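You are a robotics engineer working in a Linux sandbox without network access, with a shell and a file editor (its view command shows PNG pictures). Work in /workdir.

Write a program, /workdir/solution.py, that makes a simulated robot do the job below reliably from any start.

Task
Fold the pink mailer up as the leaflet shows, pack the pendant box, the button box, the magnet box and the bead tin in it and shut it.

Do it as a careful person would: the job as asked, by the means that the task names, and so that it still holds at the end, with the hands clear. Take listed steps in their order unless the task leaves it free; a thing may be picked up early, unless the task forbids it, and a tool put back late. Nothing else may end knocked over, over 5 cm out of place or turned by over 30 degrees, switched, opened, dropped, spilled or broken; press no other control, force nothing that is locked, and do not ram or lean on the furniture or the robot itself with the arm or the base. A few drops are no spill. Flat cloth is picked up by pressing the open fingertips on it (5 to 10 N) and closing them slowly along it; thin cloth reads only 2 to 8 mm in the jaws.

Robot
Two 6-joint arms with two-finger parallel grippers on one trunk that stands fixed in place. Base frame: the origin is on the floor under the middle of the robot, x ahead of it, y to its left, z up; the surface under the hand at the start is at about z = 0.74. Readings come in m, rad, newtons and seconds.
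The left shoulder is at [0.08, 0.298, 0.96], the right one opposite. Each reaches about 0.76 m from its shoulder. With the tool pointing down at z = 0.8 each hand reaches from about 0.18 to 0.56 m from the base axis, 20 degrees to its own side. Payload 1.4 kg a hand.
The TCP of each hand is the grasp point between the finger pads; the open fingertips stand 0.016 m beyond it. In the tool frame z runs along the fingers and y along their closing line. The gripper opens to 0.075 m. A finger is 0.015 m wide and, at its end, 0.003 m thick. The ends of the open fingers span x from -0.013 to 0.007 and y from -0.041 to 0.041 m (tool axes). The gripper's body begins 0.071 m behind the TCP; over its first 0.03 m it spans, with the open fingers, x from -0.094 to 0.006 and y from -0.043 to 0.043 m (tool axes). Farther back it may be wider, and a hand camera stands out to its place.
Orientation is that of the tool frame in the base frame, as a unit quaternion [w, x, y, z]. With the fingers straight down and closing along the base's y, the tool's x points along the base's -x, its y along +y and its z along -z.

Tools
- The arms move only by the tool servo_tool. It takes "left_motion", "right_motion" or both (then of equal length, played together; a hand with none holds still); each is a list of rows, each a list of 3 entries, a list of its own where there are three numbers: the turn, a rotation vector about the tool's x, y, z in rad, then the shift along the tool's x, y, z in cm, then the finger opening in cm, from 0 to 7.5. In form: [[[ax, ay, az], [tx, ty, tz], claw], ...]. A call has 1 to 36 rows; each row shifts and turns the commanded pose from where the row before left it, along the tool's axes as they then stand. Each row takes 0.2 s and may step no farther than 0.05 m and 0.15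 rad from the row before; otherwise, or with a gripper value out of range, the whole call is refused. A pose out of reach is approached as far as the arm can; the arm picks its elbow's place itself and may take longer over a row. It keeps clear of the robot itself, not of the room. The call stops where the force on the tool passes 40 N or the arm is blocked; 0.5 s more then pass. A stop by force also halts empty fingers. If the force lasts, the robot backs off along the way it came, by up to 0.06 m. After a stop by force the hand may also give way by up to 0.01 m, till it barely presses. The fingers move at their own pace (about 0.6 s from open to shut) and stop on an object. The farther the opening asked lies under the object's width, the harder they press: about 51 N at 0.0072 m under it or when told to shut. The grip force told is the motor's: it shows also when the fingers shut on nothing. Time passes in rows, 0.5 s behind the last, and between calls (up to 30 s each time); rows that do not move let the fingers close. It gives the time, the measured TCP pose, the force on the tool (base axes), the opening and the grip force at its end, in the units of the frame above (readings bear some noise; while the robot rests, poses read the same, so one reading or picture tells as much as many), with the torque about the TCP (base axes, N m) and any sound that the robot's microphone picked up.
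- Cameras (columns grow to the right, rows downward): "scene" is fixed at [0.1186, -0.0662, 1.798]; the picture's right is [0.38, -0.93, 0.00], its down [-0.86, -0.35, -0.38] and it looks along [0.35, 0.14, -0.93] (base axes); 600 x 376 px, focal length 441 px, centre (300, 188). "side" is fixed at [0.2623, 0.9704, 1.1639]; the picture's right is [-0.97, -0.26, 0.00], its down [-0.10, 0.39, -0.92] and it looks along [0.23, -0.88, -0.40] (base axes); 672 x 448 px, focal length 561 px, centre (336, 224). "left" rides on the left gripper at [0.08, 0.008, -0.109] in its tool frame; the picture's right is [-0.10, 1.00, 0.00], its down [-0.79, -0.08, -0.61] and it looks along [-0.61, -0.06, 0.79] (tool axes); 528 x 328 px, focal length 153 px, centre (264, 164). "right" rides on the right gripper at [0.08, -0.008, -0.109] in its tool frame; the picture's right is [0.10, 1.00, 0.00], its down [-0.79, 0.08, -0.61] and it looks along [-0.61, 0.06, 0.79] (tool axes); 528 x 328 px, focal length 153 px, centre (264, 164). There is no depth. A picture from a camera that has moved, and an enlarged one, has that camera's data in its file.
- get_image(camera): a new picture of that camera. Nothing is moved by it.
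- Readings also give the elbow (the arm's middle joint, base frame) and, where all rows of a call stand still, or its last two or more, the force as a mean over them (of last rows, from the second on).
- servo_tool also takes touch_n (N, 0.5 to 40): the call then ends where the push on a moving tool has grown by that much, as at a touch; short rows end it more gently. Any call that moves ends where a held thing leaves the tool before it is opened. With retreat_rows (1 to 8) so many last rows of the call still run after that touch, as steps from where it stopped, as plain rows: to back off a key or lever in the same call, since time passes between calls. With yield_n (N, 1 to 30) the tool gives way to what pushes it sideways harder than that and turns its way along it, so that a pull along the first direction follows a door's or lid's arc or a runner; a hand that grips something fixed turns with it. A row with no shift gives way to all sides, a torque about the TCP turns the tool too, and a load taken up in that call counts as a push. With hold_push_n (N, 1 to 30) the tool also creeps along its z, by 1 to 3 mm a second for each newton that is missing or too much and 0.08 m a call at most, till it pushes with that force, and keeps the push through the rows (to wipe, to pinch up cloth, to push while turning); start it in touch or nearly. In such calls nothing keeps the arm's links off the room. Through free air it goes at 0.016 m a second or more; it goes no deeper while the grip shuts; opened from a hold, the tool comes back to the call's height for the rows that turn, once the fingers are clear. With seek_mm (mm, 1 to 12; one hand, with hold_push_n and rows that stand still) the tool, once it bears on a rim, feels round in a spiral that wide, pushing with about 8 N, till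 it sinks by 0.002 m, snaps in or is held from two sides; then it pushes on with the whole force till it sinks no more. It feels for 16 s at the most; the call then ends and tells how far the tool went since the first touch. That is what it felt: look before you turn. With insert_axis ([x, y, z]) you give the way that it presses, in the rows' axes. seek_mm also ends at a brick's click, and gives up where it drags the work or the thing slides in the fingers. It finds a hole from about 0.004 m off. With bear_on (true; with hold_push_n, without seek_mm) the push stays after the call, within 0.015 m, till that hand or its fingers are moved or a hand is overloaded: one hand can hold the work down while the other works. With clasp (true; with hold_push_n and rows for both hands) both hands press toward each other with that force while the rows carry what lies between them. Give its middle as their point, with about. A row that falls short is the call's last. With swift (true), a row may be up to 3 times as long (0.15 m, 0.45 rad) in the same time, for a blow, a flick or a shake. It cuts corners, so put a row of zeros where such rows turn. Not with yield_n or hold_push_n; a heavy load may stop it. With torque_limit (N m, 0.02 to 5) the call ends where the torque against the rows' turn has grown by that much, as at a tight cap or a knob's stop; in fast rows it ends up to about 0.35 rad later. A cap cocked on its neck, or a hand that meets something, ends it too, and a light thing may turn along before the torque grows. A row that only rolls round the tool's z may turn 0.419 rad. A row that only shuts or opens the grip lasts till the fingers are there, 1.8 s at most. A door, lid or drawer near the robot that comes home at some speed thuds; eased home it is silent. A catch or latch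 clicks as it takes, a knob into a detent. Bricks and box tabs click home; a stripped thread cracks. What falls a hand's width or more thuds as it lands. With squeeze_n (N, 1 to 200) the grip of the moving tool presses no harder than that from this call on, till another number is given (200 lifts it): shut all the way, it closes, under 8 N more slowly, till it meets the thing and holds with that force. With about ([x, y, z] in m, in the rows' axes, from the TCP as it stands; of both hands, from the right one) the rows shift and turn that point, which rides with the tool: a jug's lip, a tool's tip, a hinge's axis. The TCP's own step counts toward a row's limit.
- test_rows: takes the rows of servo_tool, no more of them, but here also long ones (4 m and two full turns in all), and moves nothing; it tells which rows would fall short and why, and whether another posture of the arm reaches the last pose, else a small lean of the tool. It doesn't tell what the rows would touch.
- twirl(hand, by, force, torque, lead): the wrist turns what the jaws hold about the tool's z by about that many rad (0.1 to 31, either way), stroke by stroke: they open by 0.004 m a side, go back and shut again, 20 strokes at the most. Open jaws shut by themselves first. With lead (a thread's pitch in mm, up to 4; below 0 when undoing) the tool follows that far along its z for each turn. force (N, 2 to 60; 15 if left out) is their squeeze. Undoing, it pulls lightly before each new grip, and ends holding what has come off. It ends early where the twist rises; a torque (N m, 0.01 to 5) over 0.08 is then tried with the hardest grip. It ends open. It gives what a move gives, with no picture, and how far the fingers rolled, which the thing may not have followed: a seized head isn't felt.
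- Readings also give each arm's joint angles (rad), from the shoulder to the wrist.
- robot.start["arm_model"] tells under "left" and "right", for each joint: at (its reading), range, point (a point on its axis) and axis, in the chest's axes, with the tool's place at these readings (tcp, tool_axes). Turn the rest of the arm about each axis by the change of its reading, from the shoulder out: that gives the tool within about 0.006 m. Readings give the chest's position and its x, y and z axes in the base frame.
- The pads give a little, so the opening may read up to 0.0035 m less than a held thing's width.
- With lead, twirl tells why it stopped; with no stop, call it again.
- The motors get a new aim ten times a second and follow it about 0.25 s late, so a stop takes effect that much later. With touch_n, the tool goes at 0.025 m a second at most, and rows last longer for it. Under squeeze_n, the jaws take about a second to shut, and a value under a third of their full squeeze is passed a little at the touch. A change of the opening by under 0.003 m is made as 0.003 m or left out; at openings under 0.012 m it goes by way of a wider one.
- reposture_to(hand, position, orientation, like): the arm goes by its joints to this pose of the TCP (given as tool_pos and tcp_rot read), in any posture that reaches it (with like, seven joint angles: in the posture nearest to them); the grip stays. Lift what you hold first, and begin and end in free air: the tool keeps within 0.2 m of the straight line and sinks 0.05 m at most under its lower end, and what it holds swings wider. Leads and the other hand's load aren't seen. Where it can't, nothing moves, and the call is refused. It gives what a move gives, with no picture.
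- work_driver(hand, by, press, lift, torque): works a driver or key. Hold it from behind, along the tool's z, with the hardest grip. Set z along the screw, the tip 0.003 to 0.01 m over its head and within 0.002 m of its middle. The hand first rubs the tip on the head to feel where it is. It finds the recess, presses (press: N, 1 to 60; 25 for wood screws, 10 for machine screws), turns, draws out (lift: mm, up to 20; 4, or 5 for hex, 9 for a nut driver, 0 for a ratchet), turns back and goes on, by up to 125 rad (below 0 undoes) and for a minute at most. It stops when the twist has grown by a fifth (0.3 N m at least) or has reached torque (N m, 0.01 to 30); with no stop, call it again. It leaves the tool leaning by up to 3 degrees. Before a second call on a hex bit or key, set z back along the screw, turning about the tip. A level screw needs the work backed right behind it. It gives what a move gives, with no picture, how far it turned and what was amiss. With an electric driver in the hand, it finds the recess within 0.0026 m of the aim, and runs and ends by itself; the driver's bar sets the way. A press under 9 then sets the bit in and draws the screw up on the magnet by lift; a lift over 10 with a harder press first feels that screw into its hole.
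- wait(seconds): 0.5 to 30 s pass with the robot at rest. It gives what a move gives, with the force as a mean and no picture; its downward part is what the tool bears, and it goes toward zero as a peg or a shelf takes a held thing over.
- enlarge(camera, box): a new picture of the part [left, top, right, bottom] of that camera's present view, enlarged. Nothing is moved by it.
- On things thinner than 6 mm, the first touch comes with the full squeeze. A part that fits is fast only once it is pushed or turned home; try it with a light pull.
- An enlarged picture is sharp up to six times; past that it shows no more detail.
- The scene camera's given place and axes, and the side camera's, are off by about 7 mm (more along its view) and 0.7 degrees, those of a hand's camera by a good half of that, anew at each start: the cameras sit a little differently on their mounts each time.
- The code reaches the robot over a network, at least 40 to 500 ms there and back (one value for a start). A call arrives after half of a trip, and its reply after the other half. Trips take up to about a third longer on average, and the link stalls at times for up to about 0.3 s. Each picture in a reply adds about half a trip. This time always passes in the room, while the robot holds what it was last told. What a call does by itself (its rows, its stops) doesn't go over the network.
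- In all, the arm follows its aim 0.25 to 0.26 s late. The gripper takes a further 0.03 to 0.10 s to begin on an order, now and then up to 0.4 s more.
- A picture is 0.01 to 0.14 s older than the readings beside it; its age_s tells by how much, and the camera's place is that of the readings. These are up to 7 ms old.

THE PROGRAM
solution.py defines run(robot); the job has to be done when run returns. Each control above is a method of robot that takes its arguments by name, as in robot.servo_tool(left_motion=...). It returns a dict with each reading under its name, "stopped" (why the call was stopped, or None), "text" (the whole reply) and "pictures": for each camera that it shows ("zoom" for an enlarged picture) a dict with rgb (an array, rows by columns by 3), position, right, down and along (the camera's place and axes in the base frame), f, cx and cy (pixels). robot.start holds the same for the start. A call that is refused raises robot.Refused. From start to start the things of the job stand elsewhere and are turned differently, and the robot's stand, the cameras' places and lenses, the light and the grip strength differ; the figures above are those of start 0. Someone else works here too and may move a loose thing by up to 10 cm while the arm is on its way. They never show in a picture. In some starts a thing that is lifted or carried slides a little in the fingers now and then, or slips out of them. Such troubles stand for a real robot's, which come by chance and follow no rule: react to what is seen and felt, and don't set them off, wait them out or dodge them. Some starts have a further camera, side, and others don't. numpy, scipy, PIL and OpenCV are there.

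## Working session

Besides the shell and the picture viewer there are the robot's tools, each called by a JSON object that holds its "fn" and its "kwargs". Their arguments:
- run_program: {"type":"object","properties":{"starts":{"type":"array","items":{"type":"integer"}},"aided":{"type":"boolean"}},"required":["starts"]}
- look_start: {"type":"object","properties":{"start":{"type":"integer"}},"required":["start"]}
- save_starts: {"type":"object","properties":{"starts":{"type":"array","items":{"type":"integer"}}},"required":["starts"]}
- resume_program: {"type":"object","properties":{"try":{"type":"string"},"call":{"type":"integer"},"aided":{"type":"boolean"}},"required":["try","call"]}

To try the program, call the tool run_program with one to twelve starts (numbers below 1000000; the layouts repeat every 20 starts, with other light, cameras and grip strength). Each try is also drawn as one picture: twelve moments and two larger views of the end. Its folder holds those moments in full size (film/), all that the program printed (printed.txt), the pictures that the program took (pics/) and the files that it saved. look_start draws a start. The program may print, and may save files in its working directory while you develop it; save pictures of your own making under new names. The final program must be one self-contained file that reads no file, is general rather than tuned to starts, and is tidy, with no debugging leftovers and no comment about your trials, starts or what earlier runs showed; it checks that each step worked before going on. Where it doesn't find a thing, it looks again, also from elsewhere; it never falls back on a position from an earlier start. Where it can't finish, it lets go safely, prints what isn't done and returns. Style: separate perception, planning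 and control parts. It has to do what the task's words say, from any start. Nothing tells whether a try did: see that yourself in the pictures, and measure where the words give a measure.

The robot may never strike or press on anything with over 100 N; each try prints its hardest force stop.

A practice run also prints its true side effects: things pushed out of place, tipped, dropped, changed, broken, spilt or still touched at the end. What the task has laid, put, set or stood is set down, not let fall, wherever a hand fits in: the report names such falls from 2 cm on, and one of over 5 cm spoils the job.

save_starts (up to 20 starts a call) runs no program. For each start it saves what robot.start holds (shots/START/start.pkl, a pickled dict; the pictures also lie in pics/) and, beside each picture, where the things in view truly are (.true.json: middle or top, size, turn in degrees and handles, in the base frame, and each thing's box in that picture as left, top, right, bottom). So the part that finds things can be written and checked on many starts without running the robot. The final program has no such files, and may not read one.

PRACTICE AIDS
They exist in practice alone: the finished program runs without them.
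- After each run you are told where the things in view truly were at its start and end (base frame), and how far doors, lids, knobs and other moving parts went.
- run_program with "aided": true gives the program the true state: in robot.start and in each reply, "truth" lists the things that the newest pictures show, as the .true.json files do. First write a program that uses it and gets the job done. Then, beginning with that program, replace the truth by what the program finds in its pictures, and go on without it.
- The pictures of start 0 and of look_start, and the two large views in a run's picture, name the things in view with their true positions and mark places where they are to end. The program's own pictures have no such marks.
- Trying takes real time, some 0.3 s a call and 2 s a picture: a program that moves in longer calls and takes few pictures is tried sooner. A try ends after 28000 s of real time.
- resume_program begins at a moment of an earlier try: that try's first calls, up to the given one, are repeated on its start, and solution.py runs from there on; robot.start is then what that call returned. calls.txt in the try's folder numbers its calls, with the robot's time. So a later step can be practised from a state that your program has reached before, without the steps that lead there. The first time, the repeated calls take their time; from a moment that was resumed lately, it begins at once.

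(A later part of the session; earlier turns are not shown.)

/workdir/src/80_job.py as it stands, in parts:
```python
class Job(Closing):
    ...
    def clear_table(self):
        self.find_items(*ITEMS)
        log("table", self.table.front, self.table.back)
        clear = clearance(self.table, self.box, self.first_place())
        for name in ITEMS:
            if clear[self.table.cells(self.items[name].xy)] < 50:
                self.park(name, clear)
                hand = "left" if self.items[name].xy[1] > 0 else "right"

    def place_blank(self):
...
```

```bash
cd /workdir; cat dev/devx.py dev/main.py dev/mk.sh dev/lg.sh; cat dev/stop dev/from
```

```text
# ---- development aids
import os, sys, glob, pickle, builtins, time
np.set_printoptions(precision=1,suppress=True,linewidth=220)
def log(*a):
    if os.environ.get('DRY'): builtins.print(*a); return
    with open('log.txt','a') as f: builtins.print(*a,file=f)
def startno():
    m=re.search(r'start(\d+)',os.getcwd()); return int(m.group(1)) if m else int(os.environ.get('START',16))
TN={'front wall':'front','back wall':'back','lid':'lid','tuck flap':'tuck'}
for _h in HANDS: TN.update({_h+' front ear':_h+' front ear',_h+' back ear':_h+' back ear',_h+' lid wing':_h+' wing',_h+' outer wall':_h+' outer',_h+' wall top':_h+' top',_h+' inner wall':_h+' inner'})
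def short(n): return {'front':'FW','back':'BW','lid':'LID','tuck':'TK'}.get(n) or ''.join(w[0] for w in n.split()).upper()
class Spy:
    """wraps the robot: keeps truth, counts calls, records"""
    def __init__(s,robot):
        s.r=robot; s.start=robot.start; s.Refused=robot.Refused; s.n=0; s.things={}; s.fresh={}; s.rec=[]; s.note(robot.start); s.last=robot.start
    def note(s,r):
        if r.get('truth'):
            s.fresh={t['name']:t for t in r['truth']}; s.things.update(s.fresh)
    def folds(s,fresh=True): return {TN[n[12:]]:t['now'] for n,t in (s.fresh if fresh else s.things).items() if 'now' in t and n[12:] in TN}
    def __getattr__(s,name):
        def f(**k):
            r=getattr(s.r,name)(**k); s.n+=1; s.note(r)
            if 'time' in r: s.last=r
            extra=[l for l in r['text'].split('\n') if l and not re.match(r'(time|left_|right_|chest|left joints|right joints|stops so far|picture|camera)',l) and 'changed by as much' not in l]
            if extra and name not in('get_image','enlarge','test_rows'): log('   [%d]'%s.n,' / '.join(extra)[:260])
            return r
        return f
def truth(s):
    """true base pose in my frame"""
    m=s.fresh.get('pink mailer')
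    if not m: return None
    G=s.__dict__.get('gauge',np.eye(4)); return apply(G,np.array(m['centre'])*1000),m['yaw']+np.degrees(np.arctan2(G[1,0],G[0,0])),m['tilt']
def say(job,tag,*hands):
    if os.environ.get('DRY'): return
    s=job.arms.robot; a=job.arms; o='%d t%.0f %s'%(s.n,a.reading['time'],tag); b=job.box; M=b.frame()[:3,:3]
    I=lambda v:','.join('%d'%x for x in np.round(v))
    for h in hands:
        f=0
        if isinstance(h,tuple): h,f=h
        p=a.pose(h); o+=' |%s %s lag %s F %s'%(h[0],I(b.local(fingertip(p,f))),I(a.lag(h)@M),I(a.force(h)@M))+(' w%.0f'%p.w if p.w>2 else '')
    m=truth(s)
    if m:
        d=b.local(m[0]); dy=wrap(m[1]-b.yaw)
        if np.abs(d[:2]).max()>1.5 or abs(dy)>.6 or m[2]: o+=' |box %s %+.0f t%s'%(I(d),dy,m[2])
    seen=s.__dict__.setdefault('said',{}); ch={n:v for n,v in s.folds().items() if abs(v-seen.get(n,0))>1.5}; seen.update(ch)
    log(o,'|',' '.join('%s=%.0f'%(short(n),v) for n,v in ch.items()))
def seen(eyes,fit):
    s=eyes.arms.robot; m=s.fresh.get('pink mailer'); b=fit.box; o='   see %d (%.0f,%.0f,%.1f) sc %.2f'%(s.n,*b.origin[:2],b.yaw,fit.score())
    if m and 'scene' in [n[0] for n in fit.names]:
        s.gauge=b.frame()@np.linalg.inv(Mailer((m['centre'][0]*1000,m['centre'][1]*1000,TABLE),m['yaw']).frame())
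    elif m: t=truth(s); o+=' miss %s %.1f'%(b.local(t[0])[:2],wrap(t[1]-b.yaw))
    T=s.folds(False)
    o+=' '+' '.join('%s=%.0f/%.0f'%(short(n),v,T.get(n,0)) for n,v in b.folds.items() if (n in fit.names and abs(v)>3) or abs(v-T.get(n,0))>3)
    log(o)
    s.looks=s.__dict__.get('looks',0)+1
    pickle.dump(dict(views=[dict(rgb=v.rgb.astype(np.uint8),f=v.f,centre=v.centre,given=v.given,name=v.name,pose=v.pose and tuple(v.pose),hidden=np.packbits(v.hidden)) for v in fit.views],errors=fit.known,
        start=(fit.start.origin,fit.start.yaw,fit.start.folds),truth=truth(s),folds=T,things=s.things,gauge=s.__dict__.get('gauge')),open('see_%03d.pkl'%s.n,'wb'))
def seen_item(eyes,view,fits):
    s=eyes.arms.robot; b=max(fits,key=lambda i:i.score); t=s.fresh.get(b.name) or s.things.get(b.name); o='   item %d %s %s (%.0f,%.0f,%.0f) '%(s.n,view.name,b.name[:3],*b.xy,b.yaw)+' '.join('%.2f'%f.score for f in fits)
    if t:
        G=s.__dict__.get('gauge',np.eye(4)); c=apply(G,np.array(t['centre'])*1000); o+=' miss %s'%(c[:2]-b.xy)
        if b.name!='bead tin': o+=' %.0f'%wrap(t['yaw']+np.degrees(np.arctan2(G[1,0],G[0,0]))-b.yaw,90)
    log(o); v=view
    pickle.dump(dict(views=[dict(rgb=v.rgb.astype(np.uint8),f=v.f,centre=v.centre,given=v.given,name=v.name,pose=v.pose and tuple(v.pose),hidden=np.packbits(v.hidden))],errors=eyes.errors,start=((0,0,0),0),fits=[tuple(f) for f in fits],things=s.things,gauge=s.__dict__.get('gauge')),open('item_%03d.pkl'%s.n,'wb'))
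def tipped(job,a): job.tipped=a
def moving(job,*names): job.moving=names
def snap(job,X=(0,0,50),size=450,cam='side'):
    s=job.arms.robot
    if os.environ.get('DRY'): return s.snap(job)
    if 'cams' not in s.__dict__: s.cams=dict(s.start['pictures'])
    if cam not in s.cams or cam in HANDS: 
        try: s.cams[cam]=s.get_image(camera=cam)['pictures'][cam]
        except s.Refused: return snap(job,X,size,'scene')
        if cam in HANDS: return
    p=s.cams[cam]; d=job.box.world(X)/1000-p['position']; z=d@p['along']; H,W=p['rgb'].shape[:2]
    u=np.array([p['cx']+p['f']*(d@p['right'])/z,p['cy']+p['f']*(d@p['down'])/z]); hh=min(H/2,size/2000*p['f']/z); hw=hh*W/H
    u=np.clip(u,[hw,hh],[W-hw,H-hh]); s.enlarge(camera=cam,box=[int(u[0]-hw),int(u[1]-hh),int(u[0]+hw),int(u[1]+hh)])
def checkpoint(job,tag):
    s=job.arms.robot
    if os.environ.get('DRY'): log('== ',tag); return
    st=dict(tag=tag,n=s.n,time=s.last['time'],told={h:tuple(v) for h,v in job.arms.told.items()},errors=job.arms.errors,doubt=job.eyes.doubt,gauge=s.__dict__.get('gauge'),whole={k:{**v.__dict__,'pose':v.pose and tuple(v.pose),'rgb':0,'pink':0,'colour':0} for k,v in job.eyes.whole.items()},table=job.table and job.table.__dict__,items={k:tuple(v) for k,v in job.items.items()},box=job.box and (job.box.origin,job.box.yaw,job.box.folds),things=s.things,said=s.__dict__.get('said',{}),
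            cams={k:v for k,v in s.__dict__.get('cams',s.start['pictures']).items() if k in('side','scene')},extra={k:v for k,v in job.__dict__.items() if k in('scene','held_at')},held=tuple(job.__dict__.get('held') or ()))
    pickle.dump(st,open('ck_%03d_%s_t%.2f.pkl'%(s.n,tag,st['time']),'wb')); log('== checkpoint',tag,'call',s.n,'t%.0f'%st['time'])
def revive(c,d):
    o=c.__new__(c); o.__dict__.update(d); return o
def begin(robot):
    s=Spy(robot); t=robot.start['time']
    if t<1: return Job(s),None
    run,tag=open('/workdir/dev/from').read().split()
    st=pickle.load(open(glob.glob('/workdir/runs/%s_start%d/ck_*_%s_t*.pkl'%(run,startno(),tag))[0],'rb')); assert abs(st['time']-t)<8,(st['time'],t)
    if 'left_tool_pos' not in s.start: s.start={**s.start,**robot.wait(seconds=.5)}; st['n']+=1
    job=Job.__new__(Job); a=job.arms=Arms(s); a.errors=st['errors']; a.told={h:Pose(*v) for h,v in st['told'].items()}
    e=job.eyes=Eyes.__new__(Eyes); e.arms=a; e.errors=a.errors; e.doubt=st['doubt']; e.whole={k:revive(View,{**v,'pose':v['pose'] and Pose(*v['pose'])}) for k,v in st['whole'].items()}; job.table=st['table'] and revive(TableMap,st['table']); job.items={k:Item(*v) for k,v in st['items'].items()}
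    job.box=Mailer(*st['box']); s.things={**st['things'],**s.things}; s.said=st['said']; s.cams=st['cams']; s.n=st['n']; s.gauge=st['gauge']; job.__dict__.update(st['extra']); job.held=st.get('held') and Pose(*st['held'])
    log('resumed at',st['tag'],st['n']); return job,st['tag']
def stages(job,at,steps):
    names=[n for n,f in steps]; stop=open('/workdir/dev/stop').read().strip() if not os.environ.get('DRY') else ''
    for n,f in steps[names.index(at) if at else 0:]:
        try:
            checkpoint(job,n)
            if n==stop or f is None: return
            f()
        except Exception as e:
            import traceback; log('FAILURE',repr(e),[(x.name,x.lineno) for x in traceback.extract_tb(e.__traceback__)[-4:]]); return
    checkpoint(job,'end')
def loadsee(f):
    d=pickle.load(open(f,'rb')); V=[]
    for x in d['views']:
        v=View(dict(rgb=x['rgb'],f=x['f'],cx=x['centre'][0],cy=x['centre'][1],right=x['given'][:3,0],down=x['given'][:3,1],along=x['given'][:3,2],position=x['given'][:3,3]/1000),x['name'],x['pose'] and Pose(*x['pose']))
        v.hidden=np.unpackbits(x['hidden'])[:v.hidden.size].reshape(v.hidden.shape); v.camera=v.placed(d['errors']); V.append(v)
    d['views']=V; d['start']=Mailer(*d['start']); return d
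def overlay(view,box,scale=1):
    img=np.ascontiguousarray(np.clip(view.rgb,0,255).astype(np.uint8)[...,::-1]); img[view.hidden>0]=img[view.hidden>0]*.6+np.array([60,0,0])
    img=cv2.resize(img,None,fx=scale,fy=scale,interpolation=cv2.INTER_CUBIC)
    i,px,n,d=pink_borders(view,box)
    if len(i):
        o,w=find_steps(view,px,n,np.clip(2.5*d,2.5,80))
        for p,oo,ww,dd in zip(px,o,w,d): cv2.circle(img,tuple(((p*scale-.5)*16).astype(int)),20,(0,255,0) if ww>.4 and abs(oo)<1.8*np.hypot(.5,.8*dd) else (255,0,0),-1,cv2.LINE_AA,4)
    return img
def loadpic(f):
    import json; from PIL import Image
    d=json.load(open(f[:-4]+'.json')); d['rgb']=np.array(Image.open(f).convert('RGB')); return d
def sheet(ims,cols,out='/workdir/pics/m.png'):
    H=max(i.shape[0] for i in ims); W=max(i.shape[1] for i in ims); ims=[np.pad(i,((0,H-i.shape[0]),(0,W-i.shape[1]),(0,0))) for i in ims]; ims+=[ims[0]*0]*(-len(ims)%cols)
    cv2.imwrite(out,np.vstack([np.hstack(ims[i:i+cols]) for i in range(0,len(ims),cols)]))
def run(robot):
    job,at=begin(robot)
    flat={'left':(-148,-35),'right':(148,-35)}
    def cal():
        job.survey(); log(job.arms.errors)
    def mid(x,flat_=False):
        def f():
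            job.slide(vec(x,0,740),-90,flat); job.rest()
            if flat_: job.box=job.eyes.find_flat(job.box)
            else: job.look()
        return f
    def crease():
        job.pin('right',20,22,16,0,(-4,0,-26)); job.crease_side('left',22); job.lift_off('right'); job.rest(); job.look(left_top=3,left_inner=12,left_outer=3)
    H=dict(left_top=2,left_inner=8)
    def backear():
        job.grip('left',on_handle(job.box)); job.crease_by_ear('back',65); job.carry(345); job.let_go('left'); job.rest(); job.look(back=10,right_back_ear=10,**H)
    def back(): job.raise_back(); job.look(back=6,lid=4,tuck=4,**H)
    def frontear(): job.grip('left',on_handle(job.box)); job.carry(445); job.crease_by_ear('front',66); job.let_go('left'); job.rest(); job.look(front=10,back=3,right_front_ear=10,**H)
    def front(): job.raise_front(); job.lift_off('left'); job.rest(); job.look(front=6,back=4,lid=2,right_back_ear=10,**H)
    def rcrease():
        job.pin('left',-15,-12,18,20,(4,0,-26)); job.crease_side('right',-22,16); job.lift_off('left'); job.rest(); job.look(right_inner=12,right_top=3,right_outer=3,back=3,front=3)
    def lears():
        job.hold('right'); job.start_back_ear('left'); job.fold_ear('left','back'); job.fold_ear('left','front'); job.rest('left'); job.box.folds['back']=72
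        job.look(back=10,left_front_ear=10,left_back_ear=10); job.right_back_wall('left'); job.let_go('left'); job.box.folds['back']=86; job.rest('left'); job.look(back=5)
    def rears():
        job.start_back_ear('right'); job.fold_ear('right','back'); job.fold_ear('right','front'); job.rest('right'); job.look(front=5,back=5,right_front_ear=10,right_back_ear=10)
    def side(h):
        def f():
            job.lock_side(h)
            if h=='left': job.hold(h); job.let_go('right'); job.box.folds.update({'back':84}); job.rest('right')
            else: job.let_go(h,depth=55); job.rest(h)
            job.look(front=3,back=8)
        return f
    def pack(): job.move_box(415); job.let_go('left'); job.rest(); job.look(back=5,lid=2,tuck=2)
    def rwing(): job.grip('left',on_tuck(job.box,'left'),50,45); job.fold_wing('right')
    def lwing():
        job.grip('right',on_tuck(job.box,'right'),50,45); job.let_go('left'); job.fold_wing('left'); job.rest('left'); job.look(back=3,lid=3,tuck=3,left_wing=10,right_wing=10)
    def tuck(): job.press_rim('left'); job.fold_tuck('right'); job.look(back=6,lid=6,tuck=10)
    def shut(): job.shut_lid('right'); job.arms.wait(5); job.look(back=5,lid=8,front=3); snap(job,(0,0,60),250)
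    stages(job,at,[('cal',cal),('clear',job.clear_table),('place',job.place_blank),('crease',crease),('back',backear),('back2',back),('front',frontear),('rcrease',rcrease),('front2',front),('lears',lears),
        ('lside',lambda:job.roll_side('left')),('llock',side('left')),('rears',rears),('rside',lambda:job.roll_side('right')),
        ('rlock',side('right')),('pack',pack),('rwing',rwing),('lwing',lwing),('tuck',tuck),('shut',shut),('end',None)])
#!/bin/bash
# mk.sh [main] -> solution.py (development build)
cd /workdir; cat src/[0-8]*.py dev/devx.py ${1:-dev/main.py} > solution.py; python3 -m py_compile solution.py
#!/bin/bash
# lg.sh [from-stage] : logs of the newest run
cd /workdir/runs; n=$(ls | tail -1 | cut -d_ -f1)
for d in ${n}_start*; do echo "#### $d"; if [ -n "$1" ]; then sed -n "/checkpoint $1/,\$p" $d/log.txt; else cat $d/log.txt; fi | sed 's/hand out of reach, approached as far as the arm can/OOR/; s/== checkpoint/==/' | cut -c1-200; done
crease
053 shut
```

```bash
cd /workdir; python3 - <<'E'
p='src/80_job.py'; s=open(p).read()
s=s.replace('''                hand = "left" if self.items[name].xy[1] > 0 else "right"\n''','')
open(p,'w').write(s)
E
dev/mk.sh; cat dev/stop
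```

```text
crease
```

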